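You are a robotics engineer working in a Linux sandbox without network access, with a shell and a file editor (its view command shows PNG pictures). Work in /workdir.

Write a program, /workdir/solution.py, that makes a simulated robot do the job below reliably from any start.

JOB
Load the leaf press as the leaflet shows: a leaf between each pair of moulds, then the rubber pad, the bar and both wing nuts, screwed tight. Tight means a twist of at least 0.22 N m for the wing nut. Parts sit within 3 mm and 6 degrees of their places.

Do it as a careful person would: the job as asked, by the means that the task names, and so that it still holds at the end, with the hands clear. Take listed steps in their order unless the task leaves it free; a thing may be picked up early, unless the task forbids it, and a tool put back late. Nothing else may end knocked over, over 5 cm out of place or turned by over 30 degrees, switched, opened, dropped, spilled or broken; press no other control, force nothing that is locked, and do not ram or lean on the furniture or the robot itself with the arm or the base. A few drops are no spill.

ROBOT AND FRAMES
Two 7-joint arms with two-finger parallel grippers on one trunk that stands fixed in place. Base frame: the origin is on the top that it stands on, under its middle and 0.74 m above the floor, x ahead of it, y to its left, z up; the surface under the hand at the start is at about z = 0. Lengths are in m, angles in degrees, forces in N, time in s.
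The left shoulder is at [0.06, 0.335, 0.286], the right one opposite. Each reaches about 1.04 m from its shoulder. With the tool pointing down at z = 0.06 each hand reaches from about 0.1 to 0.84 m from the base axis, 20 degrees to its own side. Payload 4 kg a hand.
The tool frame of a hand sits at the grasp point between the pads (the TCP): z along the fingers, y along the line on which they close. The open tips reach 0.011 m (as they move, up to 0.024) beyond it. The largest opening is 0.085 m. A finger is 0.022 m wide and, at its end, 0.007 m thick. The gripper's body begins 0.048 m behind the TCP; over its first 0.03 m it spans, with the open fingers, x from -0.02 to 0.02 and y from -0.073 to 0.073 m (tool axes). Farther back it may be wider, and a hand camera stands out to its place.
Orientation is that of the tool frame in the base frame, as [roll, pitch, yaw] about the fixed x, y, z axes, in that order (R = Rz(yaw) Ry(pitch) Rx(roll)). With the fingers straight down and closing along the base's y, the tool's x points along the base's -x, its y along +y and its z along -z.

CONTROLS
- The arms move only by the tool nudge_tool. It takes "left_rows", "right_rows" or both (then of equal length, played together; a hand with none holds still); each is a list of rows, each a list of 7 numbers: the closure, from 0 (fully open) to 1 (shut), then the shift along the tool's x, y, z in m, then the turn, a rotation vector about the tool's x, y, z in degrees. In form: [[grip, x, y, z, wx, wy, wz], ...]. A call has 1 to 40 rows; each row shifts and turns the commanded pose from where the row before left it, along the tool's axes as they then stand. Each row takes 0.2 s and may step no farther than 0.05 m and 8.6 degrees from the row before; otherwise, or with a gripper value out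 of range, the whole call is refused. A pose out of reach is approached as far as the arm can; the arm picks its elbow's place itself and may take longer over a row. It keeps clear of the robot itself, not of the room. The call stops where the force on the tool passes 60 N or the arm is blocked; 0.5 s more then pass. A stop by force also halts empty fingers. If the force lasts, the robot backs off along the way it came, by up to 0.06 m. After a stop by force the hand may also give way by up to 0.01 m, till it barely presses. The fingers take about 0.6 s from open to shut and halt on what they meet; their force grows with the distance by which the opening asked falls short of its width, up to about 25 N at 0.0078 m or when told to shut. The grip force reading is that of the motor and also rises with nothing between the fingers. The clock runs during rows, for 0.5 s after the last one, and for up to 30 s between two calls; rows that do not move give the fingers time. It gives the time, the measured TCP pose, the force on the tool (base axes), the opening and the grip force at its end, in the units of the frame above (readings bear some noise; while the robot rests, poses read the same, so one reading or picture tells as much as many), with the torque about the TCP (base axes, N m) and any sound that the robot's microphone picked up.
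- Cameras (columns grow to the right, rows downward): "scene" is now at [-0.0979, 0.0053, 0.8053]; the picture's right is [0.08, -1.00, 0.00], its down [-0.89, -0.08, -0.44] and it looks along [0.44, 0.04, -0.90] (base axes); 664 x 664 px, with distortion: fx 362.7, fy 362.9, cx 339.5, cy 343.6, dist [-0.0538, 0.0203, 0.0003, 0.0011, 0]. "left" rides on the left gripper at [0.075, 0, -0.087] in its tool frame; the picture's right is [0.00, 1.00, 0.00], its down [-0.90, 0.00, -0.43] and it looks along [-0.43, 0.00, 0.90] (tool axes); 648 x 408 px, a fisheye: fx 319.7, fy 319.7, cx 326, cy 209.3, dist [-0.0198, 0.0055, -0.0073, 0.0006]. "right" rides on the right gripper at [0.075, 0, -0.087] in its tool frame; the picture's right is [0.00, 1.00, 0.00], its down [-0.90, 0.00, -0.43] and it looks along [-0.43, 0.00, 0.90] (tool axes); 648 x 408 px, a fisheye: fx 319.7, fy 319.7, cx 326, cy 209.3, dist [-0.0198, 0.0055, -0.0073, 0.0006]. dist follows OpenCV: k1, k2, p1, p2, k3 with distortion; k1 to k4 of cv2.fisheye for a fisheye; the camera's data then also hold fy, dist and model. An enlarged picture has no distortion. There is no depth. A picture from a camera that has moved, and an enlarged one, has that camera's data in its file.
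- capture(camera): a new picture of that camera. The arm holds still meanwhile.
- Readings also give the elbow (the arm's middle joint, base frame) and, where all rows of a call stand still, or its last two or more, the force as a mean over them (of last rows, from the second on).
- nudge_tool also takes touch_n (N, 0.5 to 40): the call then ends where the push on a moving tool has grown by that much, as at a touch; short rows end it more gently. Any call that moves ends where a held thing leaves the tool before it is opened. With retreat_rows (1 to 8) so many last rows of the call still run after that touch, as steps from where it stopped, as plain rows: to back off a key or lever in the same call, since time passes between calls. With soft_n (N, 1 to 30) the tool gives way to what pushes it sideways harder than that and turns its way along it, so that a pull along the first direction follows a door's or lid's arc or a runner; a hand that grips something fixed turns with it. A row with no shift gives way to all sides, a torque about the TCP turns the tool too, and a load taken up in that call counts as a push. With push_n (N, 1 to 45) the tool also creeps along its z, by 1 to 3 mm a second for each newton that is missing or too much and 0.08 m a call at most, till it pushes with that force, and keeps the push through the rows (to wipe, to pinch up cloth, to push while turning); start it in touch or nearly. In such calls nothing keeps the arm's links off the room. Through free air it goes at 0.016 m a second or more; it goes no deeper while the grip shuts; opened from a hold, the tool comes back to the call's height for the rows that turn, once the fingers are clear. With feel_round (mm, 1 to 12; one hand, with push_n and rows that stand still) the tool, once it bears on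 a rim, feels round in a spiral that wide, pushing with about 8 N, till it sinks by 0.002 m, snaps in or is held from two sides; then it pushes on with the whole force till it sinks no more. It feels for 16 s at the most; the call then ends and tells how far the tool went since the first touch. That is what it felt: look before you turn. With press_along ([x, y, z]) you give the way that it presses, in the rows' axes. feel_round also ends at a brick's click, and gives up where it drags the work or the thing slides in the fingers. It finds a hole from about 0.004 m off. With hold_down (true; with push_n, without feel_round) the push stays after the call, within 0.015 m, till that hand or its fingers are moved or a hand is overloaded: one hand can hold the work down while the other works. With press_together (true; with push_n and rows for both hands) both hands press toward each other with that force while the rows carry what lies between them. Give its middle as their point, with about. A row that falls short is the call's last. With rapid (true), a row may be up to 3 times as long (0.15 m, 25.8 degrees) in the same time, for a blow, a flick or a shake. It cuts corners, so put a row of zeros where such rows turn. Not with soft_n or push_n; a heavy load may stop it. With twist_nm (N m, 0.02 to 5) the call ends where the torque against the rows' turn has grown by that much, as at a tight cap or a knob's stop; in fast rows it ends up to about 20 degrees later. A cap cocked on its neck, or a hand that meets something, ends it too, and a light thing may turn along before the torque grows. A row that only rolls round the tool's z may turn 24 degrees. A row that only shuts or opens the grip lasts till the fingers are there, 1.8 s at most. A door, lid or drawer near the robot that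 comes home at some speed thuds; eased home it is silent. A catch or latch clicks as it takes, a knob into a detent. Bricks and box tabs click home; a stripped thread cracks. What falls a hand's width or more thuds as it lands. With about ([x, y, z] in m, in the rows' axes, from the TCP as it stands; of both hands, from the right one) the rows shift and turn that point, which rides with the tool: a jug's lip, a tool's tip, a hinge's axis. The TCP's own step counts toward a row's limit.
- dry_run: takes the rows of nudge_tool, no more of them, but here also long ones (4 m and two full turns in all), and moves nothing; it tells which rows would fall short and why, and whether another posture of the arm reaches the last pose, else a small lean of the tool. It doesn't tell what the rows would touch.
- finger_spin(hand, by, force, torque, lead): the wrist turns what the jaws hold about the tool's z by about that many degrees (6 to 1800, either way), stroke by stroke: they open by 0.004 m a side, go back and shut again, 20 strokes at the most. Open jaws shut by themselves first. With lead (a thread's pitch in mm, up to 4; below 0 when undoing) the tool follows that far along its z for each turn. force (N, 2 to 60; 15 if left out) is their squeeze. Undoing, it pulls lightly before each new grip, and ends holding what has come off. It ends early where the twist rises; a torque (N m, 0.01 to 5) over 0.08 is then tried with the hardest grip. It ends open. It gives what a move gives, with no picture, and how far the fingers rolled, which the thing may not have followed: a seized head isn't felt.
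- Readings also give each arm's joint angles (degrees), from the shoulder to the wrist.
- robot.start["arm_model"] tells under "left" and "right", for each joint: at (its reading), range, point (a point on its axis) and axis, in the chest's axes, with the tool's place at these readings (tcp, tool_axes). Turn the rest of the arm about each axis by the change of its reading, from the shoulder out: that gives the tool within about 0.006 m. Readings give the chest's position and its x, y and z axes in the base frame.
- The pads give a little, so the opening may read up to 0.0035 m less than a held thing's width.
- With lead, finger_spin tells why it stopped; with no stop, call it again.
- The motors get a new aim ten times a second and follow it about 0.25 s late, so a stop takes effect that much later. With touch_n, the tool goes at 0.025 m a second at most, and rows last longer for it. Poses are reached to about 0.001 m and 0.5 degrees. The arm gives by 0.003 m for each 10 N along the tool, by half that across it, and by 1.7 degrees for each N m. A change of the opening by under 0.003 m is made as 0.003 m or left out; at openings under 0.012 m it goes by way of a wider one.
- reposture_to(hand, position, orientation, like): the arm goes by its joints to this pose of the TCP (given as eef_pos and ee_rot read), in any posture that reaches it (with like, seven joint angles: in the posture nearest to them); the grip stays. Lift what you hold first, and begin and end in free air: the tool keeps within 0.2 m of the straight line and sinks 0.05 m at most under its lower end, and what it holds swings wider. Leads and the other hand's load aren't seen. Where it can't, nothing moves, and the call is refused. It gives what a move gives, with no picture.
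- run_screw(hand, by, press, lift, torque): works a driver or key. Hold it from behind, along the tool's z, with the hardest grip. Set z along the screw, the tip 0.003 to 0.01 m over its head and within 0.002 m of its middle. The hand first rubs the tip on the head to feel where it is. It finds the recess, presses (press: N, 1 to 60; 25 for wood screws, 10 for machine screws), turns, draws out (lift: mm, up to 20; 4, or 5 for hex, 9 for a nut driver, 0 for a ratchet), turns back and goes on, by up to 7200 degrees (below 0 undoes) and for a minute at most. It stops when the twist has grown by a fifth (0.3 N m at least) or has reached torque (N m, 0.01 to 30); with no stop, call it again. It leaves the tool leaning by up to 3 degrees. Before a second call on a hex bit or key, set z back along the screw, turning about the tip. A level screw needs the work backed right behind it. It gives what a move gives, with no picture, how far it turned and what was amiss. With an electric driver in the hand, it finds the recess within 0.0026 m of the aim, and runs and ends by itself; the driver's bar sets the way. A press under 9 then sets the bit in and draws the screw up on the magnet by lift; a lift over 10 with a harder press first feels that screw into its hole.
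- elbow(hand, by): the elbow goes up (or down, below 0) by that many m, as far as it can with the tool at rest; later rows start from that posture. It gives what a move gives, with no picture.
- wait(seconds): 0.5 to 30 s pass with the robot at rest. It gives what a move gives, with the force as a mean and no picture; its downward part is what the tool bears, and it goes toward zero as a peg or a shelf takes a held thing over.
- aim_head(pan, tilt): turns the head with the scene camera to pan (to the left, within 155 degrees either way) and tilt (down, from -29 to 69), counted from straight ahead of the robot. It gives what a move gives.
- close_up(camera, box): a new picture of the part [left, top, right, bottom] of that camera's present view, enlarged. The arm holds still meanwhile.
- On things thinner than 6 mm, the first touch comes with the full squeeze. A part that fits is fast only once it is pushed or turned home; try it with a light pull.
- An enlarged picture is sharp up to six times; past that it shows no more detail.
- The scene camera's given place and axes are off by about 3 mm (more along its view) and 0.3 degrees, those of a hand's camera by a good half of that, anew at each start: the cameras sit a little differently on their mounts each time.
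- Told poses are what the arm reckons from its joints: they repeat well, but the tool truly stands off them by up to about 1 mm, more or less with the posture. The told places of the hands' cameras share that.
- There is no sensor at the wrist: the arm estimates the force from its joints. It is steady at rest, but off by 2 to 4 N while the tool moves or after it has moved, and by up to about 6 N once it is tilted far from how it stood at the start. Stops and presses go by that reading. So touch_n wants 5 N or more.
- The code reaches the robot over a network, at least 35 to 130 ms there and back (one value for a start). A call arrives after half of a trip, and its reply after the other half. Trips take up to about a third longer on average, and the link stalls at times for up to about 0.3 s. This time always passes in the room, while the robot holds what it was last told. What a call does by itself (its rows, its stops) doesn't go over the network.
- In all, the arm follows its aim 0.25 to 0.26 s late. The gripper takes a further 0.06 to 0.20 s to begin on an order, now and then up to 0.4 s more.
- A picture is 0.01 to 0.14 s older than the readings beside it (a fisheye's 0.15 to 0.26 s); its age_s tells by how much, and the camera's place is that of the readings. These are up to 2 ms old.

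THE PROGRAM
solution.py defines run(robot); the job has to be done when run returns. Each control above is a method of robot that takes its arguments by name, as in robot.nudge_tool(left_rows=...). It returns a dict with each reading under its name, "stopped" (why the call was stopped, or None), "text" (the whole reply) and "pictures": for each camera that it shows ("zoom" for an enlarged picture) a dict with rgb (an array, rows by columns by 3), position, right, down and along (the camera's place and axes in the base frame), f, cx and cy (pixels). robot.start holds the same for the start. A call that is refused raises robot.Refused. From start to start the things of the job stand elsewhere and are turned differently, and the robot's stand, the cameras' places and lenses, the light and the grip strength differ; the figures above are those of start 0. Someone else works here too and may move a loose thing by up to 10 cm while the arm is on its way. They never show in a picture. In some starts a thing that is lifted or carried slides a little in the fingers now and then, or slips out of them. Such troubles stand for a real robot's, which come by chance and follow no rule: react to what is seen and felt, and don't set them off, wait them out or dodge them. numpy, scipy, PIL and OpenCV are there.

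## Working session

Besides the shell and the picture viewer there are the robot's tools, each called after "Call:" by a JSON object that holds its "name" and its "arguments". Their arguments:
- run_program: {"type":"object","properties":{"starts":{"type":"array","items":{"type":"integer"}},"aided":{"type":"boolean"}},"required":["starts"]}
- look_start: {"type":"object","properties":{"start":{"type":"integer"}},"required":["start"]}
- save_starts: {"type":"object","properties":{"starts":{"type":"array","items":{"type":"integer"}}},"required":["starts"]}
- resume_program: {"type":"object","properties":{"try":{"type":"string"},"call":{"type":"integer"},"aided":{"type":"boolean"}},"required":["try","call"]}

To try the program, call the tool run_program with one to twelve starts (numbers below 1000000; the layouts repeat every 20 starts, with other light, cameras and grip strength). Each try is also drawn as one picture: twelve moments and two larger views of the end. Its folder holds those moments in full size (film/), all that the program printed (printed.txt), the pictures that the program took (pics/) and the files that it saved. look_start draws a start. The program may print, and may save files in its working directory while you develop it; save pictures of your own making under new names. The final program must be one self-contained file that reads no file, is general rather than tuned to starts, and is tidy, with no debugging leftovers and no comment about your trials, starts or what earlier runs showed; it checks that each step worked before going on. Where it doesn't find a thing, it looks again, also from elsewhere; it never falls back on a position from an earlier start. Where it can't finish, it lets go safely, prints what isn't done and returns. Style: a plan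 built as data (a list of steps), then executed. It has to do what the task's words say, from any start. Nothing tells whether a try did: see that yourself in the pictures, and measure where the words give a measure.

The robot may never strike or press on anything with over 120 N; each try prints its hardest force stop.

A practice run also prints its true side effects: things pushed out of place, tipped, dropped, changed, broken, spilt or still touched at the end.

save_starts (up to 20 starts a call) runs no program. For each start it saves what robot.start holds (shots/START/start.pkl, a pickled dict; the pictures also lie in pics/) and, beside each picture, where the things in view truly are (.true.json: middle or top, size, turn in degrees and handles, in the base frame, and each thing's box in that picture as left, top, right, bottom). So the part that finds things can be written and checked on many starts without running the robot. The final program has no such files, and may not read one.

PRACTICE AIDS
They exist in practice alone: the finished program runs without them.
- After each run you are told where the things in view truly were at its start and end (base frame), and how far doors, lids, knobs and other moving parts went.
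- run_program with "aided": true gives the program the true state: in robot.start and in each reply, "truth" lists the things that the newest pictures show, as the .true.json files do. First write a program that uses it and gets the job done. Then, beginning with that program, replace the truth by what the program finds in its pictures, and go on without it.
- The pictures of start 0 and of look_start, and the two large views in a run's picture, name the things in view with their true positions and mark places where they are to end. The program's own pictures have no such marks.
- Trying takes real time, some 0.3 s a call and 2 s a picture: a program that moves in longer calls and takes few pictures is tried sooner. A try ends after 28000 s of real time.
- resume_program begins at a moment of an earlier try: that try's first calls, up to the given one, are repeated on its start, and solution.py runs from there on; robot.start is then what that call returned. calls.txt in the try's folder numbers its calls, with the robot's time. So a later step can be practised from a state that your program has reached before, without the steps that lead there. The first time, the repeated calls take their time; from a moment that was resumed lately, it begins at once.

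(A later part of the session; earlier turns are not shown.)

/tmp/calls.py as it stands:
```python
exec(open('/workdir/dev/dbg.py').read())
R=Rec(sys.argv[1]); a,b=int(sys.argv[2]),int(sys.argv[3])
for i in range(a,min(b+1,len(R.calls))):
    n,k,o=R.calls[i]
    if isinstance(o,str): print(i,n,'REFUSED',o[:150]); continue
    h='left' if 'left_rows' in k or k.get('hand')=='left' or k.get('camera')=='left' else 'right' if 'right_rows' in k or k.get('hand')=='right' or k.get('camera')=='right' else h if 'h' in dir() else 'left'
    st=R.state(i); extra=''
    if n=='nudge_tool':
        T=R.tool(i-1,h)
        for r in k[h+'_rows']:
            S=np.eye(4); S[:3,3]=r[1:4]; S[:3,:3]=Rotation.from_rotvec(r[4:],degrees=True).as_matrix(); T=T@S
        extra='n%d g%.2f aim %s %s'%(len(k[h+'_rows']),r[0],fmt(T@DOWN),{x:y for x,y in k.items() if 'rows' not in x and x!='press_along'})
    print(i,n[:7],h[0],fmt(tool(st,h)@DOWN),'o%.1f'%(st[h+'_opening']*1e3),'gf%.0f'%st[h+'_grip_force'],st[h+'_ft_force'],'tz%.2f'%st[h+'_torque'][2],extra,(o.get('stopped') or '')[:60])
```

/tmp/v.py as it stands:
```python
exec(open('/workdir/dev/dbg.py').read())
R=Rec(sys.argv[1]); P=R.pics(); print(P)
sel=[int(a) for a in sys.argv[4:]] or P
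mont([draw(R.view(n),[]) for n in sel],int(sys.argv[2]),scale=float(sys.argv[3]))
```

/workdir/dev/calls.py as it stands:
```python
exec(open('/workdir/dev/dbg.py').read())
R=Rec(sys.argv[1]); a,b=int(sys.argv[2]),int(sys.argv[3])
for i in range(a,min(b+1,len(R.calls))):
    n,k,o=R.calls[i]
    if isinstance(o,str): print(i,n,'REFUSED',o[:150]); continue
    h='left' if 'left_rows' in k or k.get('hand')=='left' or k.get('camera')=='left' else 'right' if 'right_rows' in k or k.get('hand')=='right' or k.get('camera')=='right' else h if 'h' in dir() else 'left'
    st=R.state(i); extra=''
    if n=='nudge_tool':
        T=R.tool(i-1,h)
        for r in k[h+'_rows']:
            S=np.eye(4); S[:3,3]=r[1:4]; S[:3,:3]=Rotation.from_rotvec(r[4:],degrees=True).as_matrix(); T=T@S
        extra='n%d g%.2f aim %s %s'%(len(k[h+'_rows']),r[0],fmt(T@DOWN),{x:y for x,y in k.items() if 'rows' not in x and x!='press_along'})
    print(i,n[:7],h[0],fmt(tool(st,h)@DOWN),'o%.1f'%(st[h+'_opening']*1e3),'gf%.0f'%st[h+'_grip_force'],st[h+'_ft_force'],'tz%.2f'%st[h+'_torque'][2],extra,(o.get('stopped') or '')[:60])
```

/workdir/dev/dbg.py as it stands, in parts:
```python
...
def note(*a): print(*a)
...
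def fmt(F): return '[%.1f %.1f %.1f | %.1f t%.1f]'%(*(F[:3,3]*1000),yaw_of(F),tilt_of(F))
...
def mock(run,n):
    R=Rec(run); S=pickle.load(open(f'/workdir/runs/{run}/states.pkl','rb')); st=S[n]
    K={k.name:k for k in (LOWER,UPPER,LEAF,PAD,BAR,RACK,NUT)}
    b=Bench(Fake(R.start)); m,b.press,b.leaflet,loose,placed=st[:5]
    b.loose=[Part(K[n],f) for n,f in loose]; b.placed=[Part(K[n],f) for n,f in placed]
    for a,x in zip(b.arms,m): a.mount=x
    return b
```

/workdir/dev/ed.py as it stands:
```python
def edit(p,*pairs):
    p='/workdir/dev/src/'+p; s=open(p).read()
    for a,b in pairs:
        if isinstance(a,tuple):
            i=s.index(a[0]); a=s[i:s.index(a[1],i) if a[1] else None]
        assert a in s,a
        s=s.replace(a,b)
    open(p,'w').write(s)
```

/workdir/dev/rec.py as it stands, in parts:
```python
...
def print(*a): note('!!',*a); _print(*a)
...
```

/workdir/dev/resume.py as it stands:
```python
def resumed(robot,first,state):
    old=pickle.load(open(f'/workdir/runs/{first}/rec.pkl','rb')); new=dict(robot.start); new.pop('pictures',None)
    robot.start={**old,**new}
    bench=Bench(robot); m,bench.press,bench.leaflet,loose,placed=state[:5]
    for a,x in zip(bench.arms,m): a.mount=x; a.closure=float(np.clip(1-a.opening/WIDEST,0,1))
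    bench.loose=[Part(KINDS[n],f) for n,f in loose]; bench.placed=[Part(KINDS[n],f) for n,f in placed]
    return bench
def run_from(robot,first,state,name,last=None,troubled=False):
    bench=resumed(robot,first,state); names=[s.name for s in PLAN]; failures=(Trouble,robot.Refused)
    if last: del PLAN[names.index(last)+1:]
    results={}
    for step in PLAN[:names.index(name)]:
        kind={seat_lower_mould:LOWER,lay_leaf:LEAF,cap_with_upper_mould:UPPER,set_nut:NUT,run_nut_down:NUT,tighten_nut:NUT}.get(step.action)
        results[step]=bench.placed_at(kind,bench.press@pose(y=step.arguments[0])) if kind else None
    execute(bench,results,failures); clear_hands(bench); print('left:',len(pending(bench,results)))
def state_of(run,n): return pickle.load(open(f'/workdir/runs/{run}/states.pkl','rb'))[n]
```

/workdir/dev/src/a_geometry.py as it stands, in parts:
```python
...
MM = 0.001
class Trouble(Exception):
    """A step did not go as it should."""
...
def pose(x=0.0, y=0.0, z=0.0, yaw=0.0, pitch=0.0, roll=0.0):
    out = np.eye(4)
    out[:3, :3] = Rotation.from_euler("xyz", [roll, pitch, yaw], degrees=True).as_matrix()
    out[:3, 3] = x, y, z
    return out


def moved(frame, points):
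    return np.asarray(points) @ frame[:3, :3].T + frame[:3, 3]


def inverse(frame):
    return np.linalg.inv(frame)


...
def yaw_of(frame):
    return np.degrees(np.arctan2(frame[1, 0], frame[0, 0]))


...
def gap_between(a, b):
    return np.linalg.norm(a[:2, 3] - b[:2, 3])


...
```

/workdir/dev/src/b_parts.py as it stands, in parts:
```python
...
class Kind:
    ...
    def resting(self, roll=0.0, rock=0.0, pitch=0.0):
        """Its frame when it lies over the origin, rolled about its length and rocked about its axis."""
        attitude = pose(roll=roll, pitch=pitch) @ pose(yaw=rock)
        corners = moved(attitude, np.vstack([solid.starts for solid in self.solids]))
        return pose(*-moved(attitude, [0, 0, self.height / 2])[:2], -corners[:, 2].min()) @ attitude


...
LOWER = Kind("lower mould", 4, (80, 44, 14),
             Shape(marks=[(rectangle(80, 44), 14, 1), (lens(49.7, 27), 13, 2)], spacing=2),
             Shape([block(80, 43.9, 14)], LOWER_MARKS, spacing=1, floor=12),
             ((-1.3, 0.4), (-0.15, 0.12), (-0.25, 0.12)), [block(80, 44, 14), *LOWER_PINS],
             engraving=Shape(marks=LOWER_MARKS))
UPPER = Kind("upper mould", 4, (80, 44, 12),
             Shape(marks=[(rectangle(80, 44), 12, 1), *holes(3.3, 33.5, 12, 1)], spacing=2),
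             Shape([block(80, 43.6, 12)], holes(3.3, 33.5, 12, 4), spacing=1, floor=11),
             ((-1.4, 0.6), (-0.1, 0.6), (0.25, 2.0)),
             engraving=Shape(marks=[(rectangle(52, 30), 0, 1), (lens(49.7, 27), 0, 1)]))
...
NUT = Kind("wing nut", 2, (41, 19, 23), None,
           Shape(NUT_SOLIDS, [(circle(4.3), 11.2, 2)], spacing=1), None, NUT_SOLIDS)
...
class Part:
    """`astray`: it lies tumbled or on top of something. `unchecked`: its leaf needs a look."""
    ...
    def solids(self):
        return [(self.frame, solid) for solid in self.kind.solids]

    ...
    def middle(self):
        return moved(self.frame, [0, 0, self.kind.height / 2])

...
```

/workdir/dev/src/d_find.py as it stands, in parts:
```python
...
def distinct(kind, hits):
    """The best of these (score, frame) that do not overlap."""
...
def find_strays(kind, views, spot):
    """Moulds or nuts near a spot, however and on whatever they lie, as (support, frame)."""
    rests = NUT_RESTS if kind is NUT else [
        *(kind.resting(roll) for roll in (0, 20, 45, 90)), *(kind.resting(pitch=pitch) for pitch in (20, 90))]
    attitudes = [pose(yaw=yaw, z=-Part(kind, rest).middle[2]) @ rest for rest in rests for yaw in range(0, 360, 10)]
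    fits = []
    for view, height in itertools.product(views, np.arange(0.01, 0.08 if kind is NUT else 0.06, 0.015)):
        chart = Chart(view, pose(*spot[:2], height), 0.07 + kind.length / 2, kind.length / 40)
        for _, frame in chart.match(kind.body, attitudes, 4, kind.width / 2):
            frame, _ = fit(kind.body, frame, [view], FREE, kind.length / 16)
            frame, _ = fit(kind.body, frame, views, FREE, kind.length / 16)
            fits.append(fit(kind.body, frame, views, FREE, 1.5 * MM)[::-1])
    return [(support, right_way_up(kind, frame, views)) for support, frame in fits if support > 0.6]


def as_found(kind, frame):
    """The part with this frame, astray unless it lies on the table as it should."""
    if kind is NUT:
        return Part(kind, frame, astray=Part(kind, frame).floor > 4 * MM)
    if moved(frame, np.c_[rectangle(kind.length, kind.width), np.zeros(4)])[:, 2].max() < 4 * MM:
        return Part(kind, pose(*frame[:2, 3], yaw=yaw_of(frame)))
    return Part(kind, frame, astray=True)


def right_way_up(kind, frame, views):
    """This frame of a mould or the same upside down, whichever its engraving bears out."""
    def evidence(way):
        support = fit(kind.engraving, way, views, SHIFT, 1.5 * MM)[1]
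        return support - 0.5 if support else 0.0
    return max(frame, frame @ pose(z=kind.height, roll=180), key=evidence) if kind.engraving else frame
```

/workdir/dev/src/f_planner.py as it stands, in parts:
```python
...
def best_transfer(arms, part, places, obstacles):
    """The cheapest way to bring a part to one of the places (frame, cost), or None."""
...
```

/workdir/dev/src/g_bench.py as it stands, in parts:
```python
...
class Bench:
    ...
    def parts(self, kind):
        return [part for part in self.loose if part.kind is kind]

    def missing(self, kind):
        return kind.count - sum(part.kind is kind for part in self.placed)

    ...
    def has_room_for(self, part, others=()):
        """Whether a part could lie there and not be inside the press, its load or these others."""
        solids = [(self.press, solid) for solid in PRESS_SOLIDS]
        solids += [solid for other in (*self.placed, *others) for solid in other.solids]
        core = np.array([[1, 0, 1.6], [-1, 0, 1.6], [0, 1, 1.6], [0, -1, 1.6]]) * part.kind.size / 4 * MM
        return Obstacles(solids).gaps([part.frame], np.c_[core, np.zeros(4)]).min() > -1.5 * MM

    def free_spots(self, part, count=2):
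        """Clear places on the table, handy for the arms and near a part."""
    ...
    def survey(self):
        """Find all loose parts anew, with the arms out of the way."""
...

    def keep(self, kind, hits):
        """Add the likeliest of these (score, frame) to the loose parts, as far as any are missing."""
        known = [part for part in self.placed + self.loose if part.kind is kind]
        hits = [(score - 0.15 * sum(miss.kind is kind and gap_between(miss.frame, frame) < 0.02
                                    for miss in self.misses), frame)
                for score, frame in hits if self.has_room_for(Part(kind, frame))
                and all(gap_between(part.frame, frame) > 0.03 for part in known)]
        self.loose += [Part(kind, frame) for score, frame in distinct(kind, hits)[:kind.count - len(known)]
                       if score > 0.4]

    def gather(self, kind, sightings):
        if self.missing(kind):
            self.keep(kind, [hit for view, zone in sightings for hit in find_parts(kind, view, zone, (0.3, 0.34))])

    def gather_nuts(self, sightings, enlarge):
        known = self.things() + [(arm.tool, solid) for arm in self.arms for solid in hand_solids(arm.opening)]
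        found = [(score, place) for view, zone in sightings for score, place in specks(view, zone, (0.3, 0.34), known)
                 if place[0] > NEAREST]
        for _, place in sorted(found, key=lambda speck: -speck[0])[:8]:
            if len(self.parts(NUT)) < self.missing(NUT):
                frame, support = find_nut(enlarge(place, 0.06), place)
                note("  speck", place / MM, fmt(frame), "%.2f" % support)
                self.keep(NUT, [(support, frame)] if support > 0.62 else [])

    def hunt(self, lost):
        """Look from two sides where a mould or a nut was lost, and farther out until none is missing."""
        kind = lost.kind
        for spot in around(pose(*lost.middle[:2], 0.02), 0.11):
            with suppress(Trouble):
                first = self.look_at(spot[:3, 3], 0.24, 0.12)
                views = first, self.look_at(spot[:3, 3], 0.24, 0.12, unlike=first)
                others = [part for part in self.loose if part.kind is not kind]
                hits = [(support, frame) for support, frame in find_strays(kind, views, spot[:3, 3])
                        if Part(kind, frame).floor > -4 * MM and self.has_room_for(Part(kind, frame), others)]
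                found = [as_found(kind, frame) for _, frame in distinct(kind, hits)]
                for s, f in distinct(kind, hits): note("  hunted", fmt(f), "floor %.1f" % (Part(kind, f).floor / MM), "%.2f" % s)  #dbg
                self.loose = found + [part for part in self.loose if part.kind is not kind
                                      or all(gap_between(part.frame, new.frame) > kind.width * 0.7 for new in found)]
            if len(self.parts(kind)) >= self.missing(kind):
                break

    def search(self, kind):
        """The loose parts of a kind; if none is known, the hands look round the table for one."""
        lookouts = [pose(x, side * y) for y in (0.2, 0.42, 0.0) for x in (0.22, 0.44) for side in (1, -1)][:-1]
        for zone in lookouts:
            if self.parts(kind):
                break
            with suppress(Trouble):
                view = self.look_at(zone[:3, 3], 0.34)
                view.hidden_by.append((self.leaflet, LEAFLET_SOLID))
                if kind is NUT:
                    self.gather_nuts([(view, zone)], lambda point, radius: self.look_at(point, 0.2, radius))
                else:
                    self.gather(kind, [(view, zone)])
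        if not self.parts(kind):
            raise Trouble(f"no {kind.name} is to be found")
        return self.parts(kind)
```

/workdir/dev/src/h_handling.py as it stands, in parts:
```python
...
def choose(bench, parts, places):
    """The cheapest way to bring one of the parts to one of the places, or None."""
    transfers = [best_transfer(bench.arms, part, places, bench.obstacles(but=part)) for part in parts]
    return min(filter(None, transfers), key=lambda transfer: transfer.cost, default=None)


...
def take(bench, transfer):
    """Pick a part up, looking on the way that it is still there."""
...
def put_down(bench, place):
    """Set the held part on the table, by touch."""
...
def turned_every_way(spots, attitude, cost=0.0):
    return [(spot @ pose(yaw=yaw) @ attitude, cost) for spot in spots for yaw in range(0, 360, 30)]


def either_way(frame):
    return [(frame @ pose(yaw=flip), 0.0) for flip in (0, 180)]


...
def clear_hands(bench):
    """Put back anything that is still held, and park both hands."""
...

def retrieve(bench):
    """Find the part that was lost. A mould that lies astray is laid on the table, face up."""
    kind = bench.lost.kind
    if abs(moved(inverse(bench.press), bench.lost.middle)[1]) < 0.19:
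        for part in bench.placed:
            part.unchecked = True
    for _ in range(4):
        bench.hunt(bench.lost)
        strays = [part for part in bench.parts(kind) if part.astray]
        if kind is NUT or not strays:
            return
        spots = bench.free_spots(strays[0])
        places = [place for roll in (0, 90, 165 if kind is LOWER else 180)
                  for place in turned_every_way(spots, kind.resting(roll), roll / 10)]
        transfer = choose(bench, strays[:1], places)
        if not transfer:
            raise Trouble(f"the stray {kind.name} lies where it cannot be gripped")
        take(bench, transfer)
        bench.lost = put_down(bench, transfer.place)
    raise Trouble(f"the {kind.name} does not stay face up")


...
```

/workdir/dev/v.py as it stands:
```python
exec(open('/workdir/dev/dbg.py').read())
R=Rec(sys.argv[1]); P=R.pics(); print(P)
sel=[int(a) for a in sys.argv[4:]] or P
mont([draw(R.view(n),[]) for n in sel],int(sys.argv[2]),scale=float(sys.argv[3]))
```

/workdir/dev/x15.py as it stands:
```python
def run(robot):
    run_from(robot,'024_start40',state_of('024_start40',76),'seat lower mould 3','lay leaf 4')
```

View /workdir/pics/m.png

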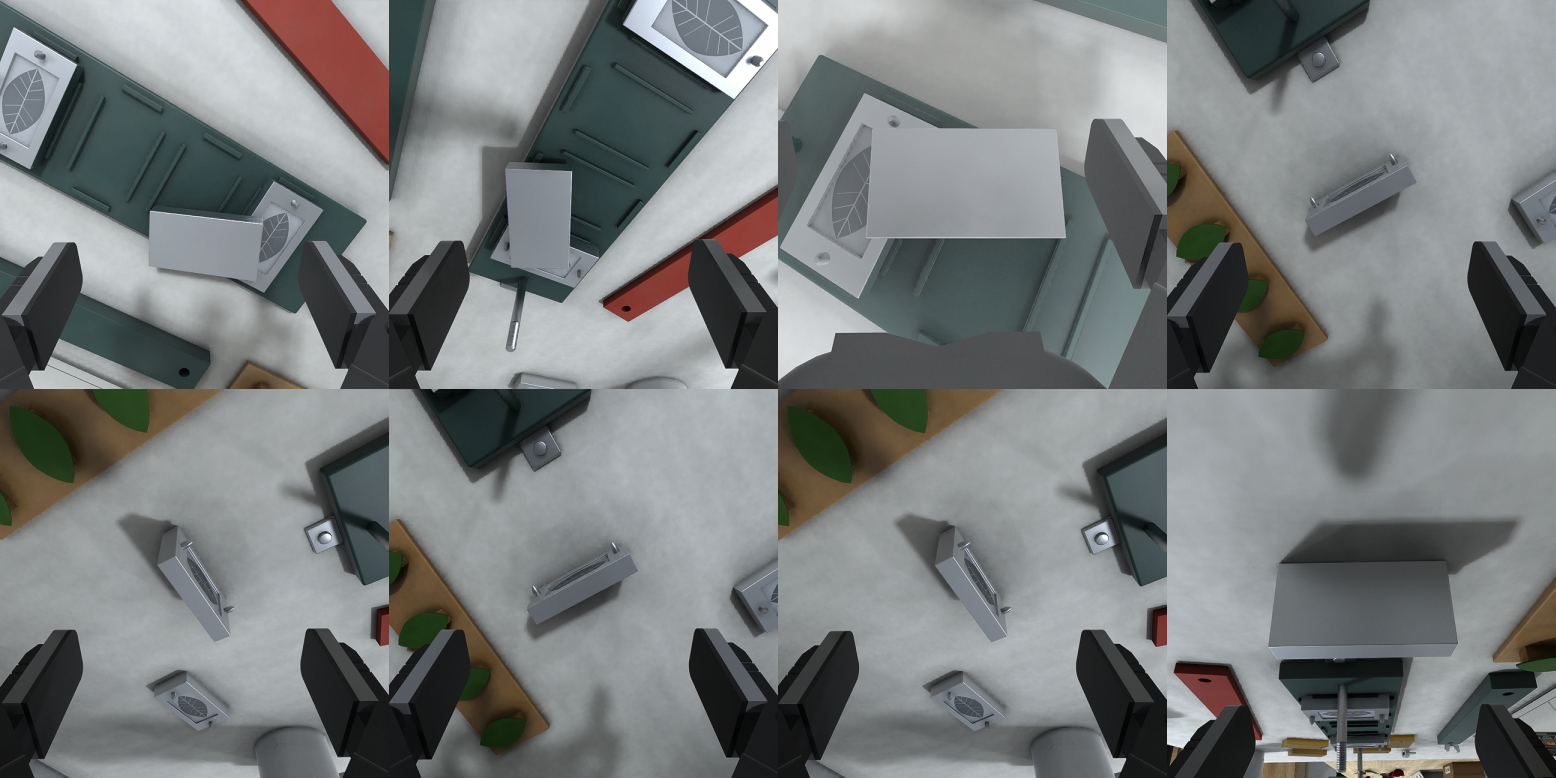

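```bash
cd /workdir && python3 - <<'E'
exec(open('dev/ed.py').read())
edit('d_find.py',(('def as_found','def right_way_up'),'''def as_found(kind, frame):
    """The part with this frame, astray unless it lies on the table as it should."""
    part = Part(kind, frame)
    if kind is NUT:
        return Part(kind, frame, astray=part.floor > 4 * MM)
    corners = kind.solids[0].starts
    for roll in (0, 90, -90, 180):
        rest = pose(*part.middle[:2], yaw=yaw_of(frame)) @ kind.resting(roll)
        if np.linalg.norm(moved(rest, corners) - moved(frame, corners), axis=1).max() < 4 * MM:
            return Part(kind, rest, astray=roll != 0)
    return Part(kind, frame, astray=True)


'''))
edit('g_bench.py',
(('    def keep(self','    def gather(self'),'''    def short_of(self, kind):
        return len(self.parts(kind)) < self.missing(kind)

    def credible(self, kind, hits, least):
        """The best of these (score, frame), leaving out where there is no room or a closer look found nothing."""
        hits = [(score - 0.15 * sum(miss.kind is kind and gap_between(miss.frame, frame) < 0.02
                                    for miss in self.misses), frame)
                for score, frame in hits if self.has_room_for(Part(kind, frame))]
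        return [frame for score, frame in distinct(kind, hits) if score > least]

    def keep(self, kind, hits):
        """Add the likeliest of these (score, frame) to the loose parts, as far as any are missing."""
        known = [part for part in self.placed + self.loose if part.kind is kind]
        hits = [hit for hit in hits if all(gap_between(part.frame, hit[1]) > 0.03 for part in known)]
        self.loose += [Part(kind, frame) for frame in self.credible(kind, hits, 0.4)[:kind.count - len(known)]]

'''),
('if len(self.parts(NUT)) < self.missing(NUT):','if self.short_of(NUT):'),
(('                others = [part for part in self.loose if part.kind is not kind]','    def search'),'''                others = [part for part in self.loose if part.kind is not kind]
                hits = [(support, frame) for support, frame in find_strays(kind, views, spot[:3, 3])
                        if self.has_room_for(Part(kind, frame), others)]
                for s, f in distinct(kind, hits): note("  hunted", fmt(f), "floor %.1f" % (Part(kind, f).floor / MM), "%.2f" % s)  #dbg
                for frame in self.credible(kind, hits, 0.6):
                    same = [part for part in self.parts(kind) if gap_between(part.frame, frame) < 0.7 * kind.width]
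                    if same or self.short_of(kind):
                        self.loose = [as_found(kind, frame)] + [part for part in self.loose if part not in same]
            if not self.short_of(kind):
                break

'''))
edit('d_find.py',('''    return [(support, right_way_up(kind, frame, views)) for support, frame in fits if support > 0.6]''',
'''    return [(support, right_way_up(kind, frame, views)) for support, frame in fits
            if support > 0.6 and Part(kind, frame).floor > -4 * MM]'''))
edit('h_handling.py',(('def retrieve',None),'''def righting(bench, mould):
    """A transfer that lays a stray mould face up, or else so that further ones can; or None."""
    kind, obstacles, spots = mould.kind, bench.obstacles(but=mould), bench.free_spots(mould)
    places = turned_every_way(spots, np.eye(4))
    for roll in (90, 165 if kind is LOWER else 180):
        if transfer := choose(bench, [mould], places):
            return transfer
        onward = [best_transfer(bench.arms, Part(kind, spot, astray=True), places, obstacles)
                  for spot, _ in turned_every_way(spots, kind.resting(roll))]
        places = [(frame, leg.cost) for leg in onward if leg for frame, _ in either_way(leg.part.frame)]
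    return choose(bench, [mould], places)


def retrieve(bench):
    """Find the part that was lost. A mould that lies astray is laid on the table, face up."""
    kind = bench.lost.kind
    if abs(moved(inverse(bench.press), bench.lost.middle)[1]) < 0.19:
        for part in bench.placed:
            part.unchecked = True
    for _ in range(5):
        bench.hunt(bench.lost)
        strays = [part for part in bench.parts(kind) if part.astray]
        if kind is NUT or not strays:
            return
        transfer = righting(bench, strays[0])
        if not transfer:
            raise Trouble(f"the stray {kind.name} lies where it cannot be gripped")
        take(bench, transfer)
        bench.lost = put_down(bench, transfer.place)
        bench.lost.astray = bench.lost.fallen
    raise Trouble(f"the {kind.name} does not stay face up")


def recover(bench):
    """After trouble: free the hands, take stock anew and fetch back what was lost."""
    clear_hands(bench)
    if bench.leaflet is not None:
        bench.survey()
        if bench.lost and bench.lost.kind in (LOWER, UPPER, NUT) and bench.missing(bench.lost.kind):
            retrieve(bench)
'''))
E
cat > /tmp/t6.py <<'E'
exec(open('/workdir/dev/dbg.py').read())
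b=mock('024_start40',76)
b.loose=[p for p in b.loose if not (p.kind is LOWER and p.frame[1,3]<0.3)]
for F in (pose(0.3598,0.3063,0.023,yaw=179.1,roll=-92.6),pose(0.3614,0.0786,0.0445,yaw=-63.1,roll=170.5)):
  part=as_found(LOWER,F)
  for k in range(4):
    b.loose.append(part); t0=time.time(); t=righting(b,part); b.loose.remove(part)
    print(fmt(part.frame),part.astray,'->',t and (fmt(t.place),t.arm.side,round(t.cost,1)),round(time.time()-t0))
    if not t: break
    part=as_found(LOWER,t.place)
    if not part.astray: break
E
python3 /tmp/t6.py
```

```text
[359.8 306.3 22.0 | 179.1 t90.0] True -> ('[356.5 366.1 22.0 | -150.0 t90.0]', 'left', np.float64(5.0)) 6
[356.5 366.1 22.0 | -150.0 t90.0] True -> ('[360.0 360.0 0.0 | 0.0 t0.0]', 'left', np.float64(3.5)) 0
[361.4 78.6 44.5 | -63.1 t170.5] True -> ('[356.5 366.1 22.0 | 30.0 t90.0]', 'left', np.float64(6.0)) 8
[356.5 366.1 22.0 | 30.0 t90.0] True -> ('[360.0 360.0 0.0 | 0.0 t0.0]', 'left', np.float64(3.5)) 0
```

```bash
cd /workdir && python3 - <<'E'
exec(open('dev/ed.py').read())
edit('d_find.py',('''    return [(support, right_way_up(kind, frame, views)) for support, frame in fits
            if support > 0.6 and Part(kind, frame).floor > -4 * MM]''',
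'''    hits = [(support, right_way_up(kind, frame, views)) for support, frame in fits if support > 0.6]
    return [(support, frame) for support, frame in hits if Part(kind, frame).floor > -4 * MM]'''))
E
dev/build.sh dev/resume.py dev/x15.py dev/rec.py
```

```text
1996 solution.py
```

Call:
{"name": "resume_program", "arguments": {"try": "024_start40", "call": 76}}

```text
start 40: the program ran to its end; ended at 701 s after 374 calls; force stops 0; side effects: none; picture: runs/031_start40/film.png
truly, at the start (base frame, m): lower mould middle [0.224, 0.271, 0.011], turned -52.0 degrees; leaf blank middle [0.488, 0.383, 0.019], turned -89.0 degrees; upper mould middle [0.229, -0.201, 0.006], turned -118.0 degrees; lower mould middle [0.215, 0.387, 0.011], turned -84.0 degrees; leaf blank middle [0.488, 0.327, 0.019], turned -89.0 degrees; upper mould middle [0.206, -0.334, 0.006], turned -117.0 degrees; lower mould middle [0.409, 0.244, 0.011], turned 3.0 degrees; leaf blank middle [0.489, 0.271, 0.019], turned -89.0 degrees; upper mould middle [0.411, -0.197, 0.006], turned 178.0 degrees; lower mould middle [0.347, 0.387, 0.011], turned -85.0 degrees; leaf blank middle [0.489, 0.215, 0.019], turned -89.0 degrees; upper mould middle [0.355, -0.298, 0.006], turned -96.0 degrees; rubber pad middle [0.185, 0.028, 0.005], turned -104.0 degrees; press bar middle [0.494, -0.012, 0.008], turned -88.0 degrees; wing nut middle [0.516, -0.23, 0.012], turned -37.0 degrees; wing nut middle [0.44, -0.359, 0.01], turned 61.0 degrees
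truly, at the end (base frame, m): lower mould middle [0.338, 0.057, 0.027], turned -91.0 degrees; leaf blank middle [0.337, -0.009, 0.029], turned -90.0 degrees; upper mould middle [0.229, -0.201, 0.006], turned -118.0 degrees; lower mould middle [0.337, -0.01, 0.027], turned 90.0 degrees; leaf blank middle [0.338, -0.074, 0.029], turned -89.0 degrees; upper mould middle [0.206, -0.334, 0.006], turned -117.0 degrees; lower mould middle [0.337, 0.122, 0.027], turned -90.0 degrees; leaf blank middle [0.337, 0.122, 0.029], turned -90.0 degrees; upper mould middle [0.411, -0.197, 0.006], turned 178.0 degrees; lower mould middle [0.338, -0.076, 0.027], turned -90.0 degrees; leaf blank middle [0.337, 0.058, 0.029], turned -90.0 degrees; upper mould middle [0.355, -0.298, 0.006], turned -96.0 degrees; rubber pad middle [0.185, 0.028, 0.005], turned -104.0 degrees; press bar middle [0.494, -0.012, 0.008], turned -88.0 degrees; wing nut middle [0.516, -0.23, 0.012], turned -37.0 degrees; wing nut middle [0.44, -0.359, 0.01], turned 61.0 degrees
seat lower mould 4: the left hand was stopped on its way
lay leaf 2: the leaf does not stay in its pocket
lay leaf 2: the leaf does not stay in its pocket
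left: 0
```

```bash
cd /workdir && grep -v "speck\|rack\|rubber pad \[\|bar \[\|wing nut \[\|upper mould \[\|leaf \[4" runs/031_start40/log.txt | cut -c1-150 | head -90
```

```text
  0 seat lower mould 3
  0   left grip 80 lean 24 cost 3.3 [223.8 271.7 0.0 | 38.2 t0.0]
  5   sighted [-0.1 0.3 0.0 | 0.3 t0.0] 0.95
  9   sighted [-0.3 0.7 0.0 | 0.2 t0.0] 0.96
 15   in hand [0.3 -0.4 0.2 | 0.2 t0.4] [0.36 0.   0.23] 0.94 [0.3 -1.0 0.5 | 0.4 t0.0] 0.94
 22   lowered True [-0.15 -0.6   0.47] [-0.5, 0.0, -0.6]
 26   placed [0.2 -0.0 0.0 | -0.9 t0.4] corner 0.3 0.97
 26 seat lower mould 4
 26   left grip 44 lean 24 cost 3.7 [214.2 387.3 0.0 | 6.1 t0.0]
 29   sighted [0.1 -0.2 0.0 | 0.2 t0.0] 0.93
 34   sighted [-0.2 -0.5 0.0 | -0.1 t0.0] 0.85
 38   stopped: stopped in row 4 (left hand): the held thing left the tool; the commanded pose is now the measured one
 38 !! seat lower mould 4: the left hand was stopped on its way
 55   lower mould [210.7 382.9 0.0 | 170.3 t0.0]
 61   hunted [211.7 382.9 2.0 | 170.8 t2.8] floor 0.1 0.79
 61 seat lower mould 4
 61   left grip 44 lean 24 cost 4.1 [211.5 382.6 0.0 | 170.8 t0.0]
 64   sighted [0.9 0.7 0.0 | -0.2 t0.0] 0.90
 69   sighted [-0.1 0.3 0.0 | -0.1 t0.0] 0.89
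 75   in hand [-0.1 -0.3 0.1 | -0.0 t0.2] [ 0.    0.22 -0.01] 0.93 [0.1 -0.3 -0.0 | -0.1 t0.0] 0.93
 79   lowered False [ 0.12 -0.98  0.09] [0.9, 0.4, 4.1]
 83   placed [-0.0 -1.4 -0.1 | 0.1 t0.3] corner 0.0 0.98
 83 lay leaf 1
 83   left grip 27 lean 0 cost 2.6 [492.4 274.2 18.0 | 1.3 t0.0]
 86   sighted [-4.8 -3.8 0.0 | -0.9 t0.0] 0.98
 95   sighted [0.2 0.0 0.0 | 0.3 t0.0] 0.97
101   in hand [-0.2 0.2 -0.6 | 0.3 t0.8] [0.01 0.84 0.25] 0.98 [0.2 0.3 0.0 | 0.2 t0.0] 0.98
101   mould [-0.6 -0.1 0.0 | 0.1 t0.0] 0.94
103   lowered [-0.18 -0.03  0.46] [-0.2, -0.6, -0.4]
107   mould [-0.8 0.1 0.0 | -0.0 t0.0] 0.84
107   leaf [-0.3 -0.4 0.0 | -0.0 t0.0] 0.98
107 lay leaf 2
107   left grip 27 lean 0 cost 2.7 [491.4 330.8 18.0 | -0.4 t0.0]
110   sighted [-4.0 -4.4 0.0 | 0.9 t0.0] 0.96
114   sighted [-0.3 -0.2 0.0 | 0.3 t0.0] 0.96
120   in hand [-0.2 0.2 -0.2 | 0.9 t0.8] [0.05 0.84 0.86] 0.99 [0.2 0.2 0.4 | 0.8 t0.1] 1.00
120   mould [-0.9 -0.2 0.0 | -0.0 t0.0] 0.98
123   lowered [-0.41 -0.1  -0.27] [0.5, -0.4, -0.6]
127   mould [-0.9 -0.1 0.0 | -0.1 t0.0] 0.71
127   leaf [-0.2 2.9 0.0 | 0.5 t0.0] 0.98
144   mould [1.1 -0.8 0.0 | -0.2 t0.0] 0.80
144   leaf [0.7 2.8 0.0 | 1.6 t0.0] 0.77
161   mould [0.9 -0.7 0.0 | -0.1 t0.0] 0.80
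161   leaf [0.7 2.7 0.0 | 1.6 t0.0] 0.78
174   mould [0.9 -0.8 0.0 | -0.0 t0.0] 0.80
174   leaf [0.8 2.8 0.0 | 1.3 t0.0] 0.78
187 !! lay leaf 2: the leaf does not stay in its pocket
204 lay leaf 2
207   mould [0.8 -0.8 0.0 | -0.1 t0.0] 0.79
207   leaf [0.9 3.0 0.0 | 0.9 t0.0] 0.98
207   mould [0.8 -0.8 0.0 | -0.1 t0.0] 0.79
207   leaf [0.9 3.0 0.0 | 0.9 t0.0] 0.98
224   mould [1.0 -0.8 0.0 | 0.0 t0.0] 0.80
224   leaf [0.8 2.7 0.0 | 1.0 t0.0] 0.75
237   mould [1.1 -0.7 0.0 | 0.1 t0.0] 0.80
237   leaf [0.9 2.7 0.0 | 1.3 t0.0] 0.78
252   mould [1.0 -0.8 0.0 | 0.0 t0.0] 0.80
252   leaf [0.5 2.2 0.0 | 1.1 t0.0] 0.78
265 !! lay leaf 2: the leaf does not stay in its pocket
284 lay leaf 2
287   mould [1.0 -1.0 0.0 | 0.1 t0.0] 0.80
287   leaf [0.6 2.0 0.0 | 0.8 t0.0] 0.98
287   mould [1.0 -1.0 0.0 | 0.1 t0.0] 0.80
287   leaf [0.6 2.0 0.0 | 0.8 t0.0] 0.98
304   mould [1.2 -0.7 0.0 | 0.0 t0.0] 0.80
304   leaf [0.8 2.2 0.0 | 0.9 t0.0] 0.79
316   mould [1.0 -0.9 0.0 | 0.0 t0.0] 0.81
316   leaf [0.7 1.5 0.0 | 0.6 t0.0] 0.96
316 lay leaf 3
316   left grip 27 lean 0 cost 1.4 [491.9 218.3 18.0 | -1.7 t0.0]
323   sighted [-3.7 -3.7 0.0 | 2.2 t0.0] 0.97
329   sighted [0.1 -0.2 0.0 | 0.3 t0.0] 0.97
335   in hand [-0.1 0.2 -0.5 | -0.2 t1.0] [ 0.01  1.04 -0.19] 0.99 [0.3 0.2 0.2 | -0.2 t0.0] 0.98
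335   mould [-0.7 0.2 0.0 | 0.3 t0.0] 0.93
338   lowered [-0.11  0.15  0.06] [-0.8, -1.0, -0.9]
342   mould [-0.8 0.3 0.0 | 0.2 t0.0] 0.73
342   leaf [-0.2 0.5 0.0 | 0.3 t0.0] 0.98
342 lay leaf 4
342   left grip 27 lean 0 cost 1.4 [491.2 386.9 18.0 | 0.7 t0.0]
345   sighted [-4.6 -4.6 0.0 | -0.3 t0.0] 0.98
349   sighted [0.2 0.0 0.0 | 0.5 t0.0] 0.97
355   in hand [-0.2 0.2 -0.4 | 0.6 t0.9] [-0.    0.94  0.65] 0.99 [0.2 0.2 0.2 | 0.6 t0.0] 1.00
355   mould [-0.9 1.1 0.0 | 0.2 t0.0] 0.98
358   lowered [ 0.1  -0.16  0.49] [-0.4, -0.4, -1.4]
362   mould [-1.1 0.9 0.0 | 0.2 t0.0] 0.78
362   leaf [-0.4 0.6 0.0 | 0.1 t0.0] 0.98
374 !! left: 0
```

```bash
cd /workdir; python3 dev/calls.py 031_start40 118 161 | cut -c1-220; python3 dev/v.py 031_start40 4 0.7 114 120 127 144 207 252 304 316
```

```text
118 nudge_t l [339.5 -73.8 98.5 | -179.9 t6.8] o26.8 gf43 [-0.5, -0.3, 0.4] tz-0.03 n21 g0.82 aim [337.7 -73.1 97.7 | 179.7 t6.7] {} 
119 wait l [339.6 -74.0 98.6 | -179.9 t6.8] o26.8 gf42 [-0.5, -0.4, 0.2] tz-0.01  
120 close_u l [339.6 -74.0 98.6 | -179.9 t6.8] o26.8 gf42 [-0.5, -0.4, 0.2] tz-0.01  
121 nudge_t l [336.4 -73.2 63.7 | 178.7 t6.7] o26.8 gf43 [0.0, -0.6, -0.6] tz0.05 n3 g0.82 aim [336.7 -73.6 63.4 | 178.9 t6.7] {} 
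122 nudge_t l [337.6 -73.5 57.0 | 178.7 t6.7] o26.8 gf43 [0.1, -0.2, -0.7] tz-0.01 n5 g0.82 aim [336.7 -73.6 57.4 | 178.9 t6.7] {'touch_n': 6} 
123 nudge_t l [336.3 -73.7 57.1 | 178.7 t6.7] o26.8 gf42 [0.5, -0.4, -0.6] tz0.05 n1 g0.82 aim [336.7 -73.6 57.4 | 178.9 t6.7] {} 
124 nudge_t l [336.4 -73.7 57.2 | 179.2 t6.7] o28.3 gf0 [0.5, -0.7, -0.4] tz0.08 n2 g0.67 aim [336.3 -73.7 57.1 | 178.7 t6.7] {} 
125 nudge_t l [336.1 -73.5 117.7 | 179.2 t6.7] o28.3 gf0 [-1.0, -0.4, -0.6] tz-0.03 n5 g0.67 aim [336.4 -73.7 117.2 | 179.2 t6.7] {} 
126 wait l [336.0 -73.6 117.3 | 179.2 t6.7] o28.3 gf0 [-1.0, -0.4, -0.5] tz-0.03  
127 close_u l [336.0 -73.6 117.3 | 179.2 t6.7] o28.3 gf0 [-1.0, -0.4, -0.5] tz-0.03  
128 nudge_t l [479.8 329.1 337.6 | 179.7 t0.4] o28.3 gf0 [-1.2, -0.3, -1.2] tz-0.02 n22 g0.67 aim [479.9 330.0 336.2 | 180.0 t0.0] {} 
129 wait l [479.9 329.0 337.5 | 179.7 t0.4] o28.3 gf0 [-1.3, -0.3, -1.2] tz-0.02  
130 nudge_t l [479.9 329.6 337.4 | 179.6 t0.4] o85.2 gf0 [-0.9, -0.7, -1.5] tz-0.10 n2 g0.00 aim [479.9 329.0 337.5 | 179.7 t0.4] {} 
131 wait l [479.9 329.6 337.4 | 179.6 t0.4] o85.2 gf0 [-1.0, -0.8, -1.5] tz-0.10  
132 nudge_t r [335.8 -71.5 94.1 | 90.5 t0.2] o0.0 gf34 [0.0, 0.4, 1.1] tz0.16 n24 g1.00 aim [336.0 -72.1 93.9 | 90.3 t0.0] {} 
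133 wait r [335.8 -71.8 94.6 | 90.5 t0.1] o0.0 gf34 [-0.1, 0.5, 0.9] tz0.16  
134 nudge_t r [336.0 -72.2 60.2 | 90.1 t0.1] o0.0 gf34 [0.0, 1.0, 0.7] tz0.21 n3 g1.00 aim [336.0 -72.1 60.9 | 90.3 t0.0] {} 
135 nudge_t r [336.0 -71.9 61.2 | 90.1 t0.1] o0.0 gf34 [0.5, 1.1, 0.4] tz0.17 n1 g1.00 aim [336.0 -72.1 60.7 | 90.3 t0.0] {} 
136 nudge_t r [336.2 -71.7 55.3 | 90.1 t0.1] o0.0 gf33 [-0.1, 0.5, 1.1] tz0.00 n12 g1.00 aim [336.0 -72.1 49.9 | 90.3 t0.0] {'touch_n': 6} stopped in row 10 (right hand): the force on the tool change
137 nudge_t r [337.1 -74.8 55.0 | 90.3 t0.1] o0.0 gf33 [-0.9, 2.8, 5.8] tz0.14 n9 g1.00 aim [336.5 -76.4 55.3 | 89.6 t0.1] {'push_n': 5} 
138 nudge_t r [336.9 -76.9 58.2 | 89.8 t0.0] o0.0 gf34 [0.0, 1.1, 0.6] tz0.02 n2 g1.00 aim [337.1 -74.8 60.0 | 90.3 t0.1] {} 
139 wait r [336.9 -76.8 58.1 | 89.8 t0.0] o0.0 gf34 [0.1, 1.2, 0.6] tz0.01  
140 nudge_t r [337.1 -77.0 113.7 | 89.8 t0.1] o0.0 gf34 [-1.1, 0.4, -0.2] tz-0.24 n5 g1.00 aim [336.9 -76.8 113.1 | 89.8 t0.0] {} 
141 wait r [337.0 -77.1 113.6 | 89.8 t0.0] o0.0 gf34 [-1.2, 0.5, -0.2] tz-0.24  
142 nudge_t r [337.0 -77.1 113.5 | 89.8 t0.0] o40.0 gf0 [-1.1, 0.7, -0.2] tz-0.24 n2 g0.53 aim [337.0 -77.1 113.6 | 89.8 t0.0] {} 
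143 wait r [337.0 -77.1 113.5 | 89.8 t0.0] o40.0 gf0 [-1.2, 0.5, -0.2] tz-0.25  
144 close_u r [337.0 -77.1 113.5 | 89.8 t0.0] o40.0 gf0 [-1.2, 0.5, -0.2] tz-0.25  
145 nudge_t r [338.2 -73.1 94.6 | 91.3 t0.0] o0.0 gf35 [-0.1, 0.0, 0.2] tz0.06 n5 g1.00 aim [338.9 -73.0 93.9 | 91.3 t0.0] {} 
146 wait r [338.4 -73.1 94.5 | 91.3 t0.0] o0.0 gf34 [0.1, 0.0, 0.2] tz0.08  
147 nudge_t r [339.2 -72.6 60.3 | 91.3 t0.1] o0.0 gf34 [0.2, 1.3, 0.3] tz0.06 n3 g1.00 aim [338.9 -73.0 60.9 | 91.3 t0.0] {} 
148 nudge_t r [339.2 -72.6 60.5 | 91.3 t0.0] o0.0 gf34 [0.1, 1.3, 0.2] tz0.04 n1 g1.00 aim [339.0 -72.9 60.7 | 91.3 t0.0] {} 
149 nudge_t r [339.1 -73.9 61.6 | 91.3 t0.0] o0.0 gf34 [-0.3, 1.5, 0.6] tz0.00 n1 g1.00 aim [339.0 -72.9 60.8 | 91.3 t0.0] {} 
150 nudge_t r [339.1 -72.8 60.2 | 91.3 t0.0] o0.0 gf35 [0.2, 1.2, 0.6] tz-0.02 n1 g1.00 aim [339.0 -73.3 61.1 | 91.3 t0.0] {} 
151 nudge_t r [339.1 -72.6 61.7 | 91.3 t0.1] o0.0 gf34 [0.0, 1.5, 0.7] tz0.07 n1 g1.00 aim [339.0 -72.9 60.7 | 91.3 t0.0] {} 
152 nudge_t r [338.0 -72.7 60.6 | 91.3 t0.0] o0.0 gf34 [-0.3, 2.1, 0.1] tz0.11 n1 g1.00 aim [339.0 -72.9 61.2 | 91.3 t0.0] {} 
153 nudge_t r [339.2 -73.2 55.1 | 91.3 t0.0] o0.0 gf33 [0.6, 0.9, 2.2] tz0.05 n11 g1.00 aim [338.9 -73.0 49.9 | 91.3 t0.0] {'touch_n': 6} stopped in row 9 (right hand): the force on the tool changed
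154 nudge_t r [338.2 -77.3 54.8 | 90.1 t0.2] o0.0 gf33 [0.3, 1.8, 4.4] tz0.12 n9 g1.00 aim [338.0 -77.7 55.1 | 89.7 t0.0] {'push_n': 5} 
155 nudge_t r [337.9 -77.8 58.2 | 90.1 t0.2] o0.0 gf34 [0.9, 0.9, -0.2] tz0.07 n2 g1.00 aim [338.2 -77.3 59.8 | 90.1 t0.2] {} 
156 wait r [337.9 -77.8 58.1 | 90.1 t0.1] o0.0 gf35 [1.0, 0.6, -0.2] tz0.06  
157 nudge_t r [338.1 -77.4 114.0 | 90.1 t0.2] o0.0 gf34 [0.7, 0.7, 0.4] tz-0.04 n5 g1.00 aim [337.9 -77.8 113.1 | 90.1 t0.1] {} 
158 wait r [338.1 -77.3 113.7 | 90.1 t0.1] o0.0 gf34 [0.3, 1.0, 0.4] tz-0.01  
159 nudge_t r [338.1 -77.3 113.7 | 90.1 t0.1] o40.0 gf0 [0.4, 0.9, 0.5] tz-0.01 n2 g0.53 aim [338.1 -77.3 113.7 | 90.1 t0.1] {} 
160 wait r [338.1 -77.3 113.7 | 90.1 t0.1] o40.0 gf0 [0.5, 0.9, 0.4] tz-0.02  
161 close_u r [338.1 -77.3 113.7 | 90.1 t0.1] o40.0 gf0 [0.5, 0.9, 0.4] tz-0.02  
[5, 9, 15, 26, 29, 34, 49, 50, 51, 52, 53, 54, 55, 58, 61, 64, 69, 75, 83, 86, 95, 101, 107, 110, 114, 120, 127, 144, 161, 174, 187, 198, 199, 200, 201, 202, 203, 204, 207, 224, 237, 252, 265, 278, 279, 280, 281, 282, 283, 284, 287, 304, 316, 323, 329, 335, 342, 345, 349, 355, 362]
```

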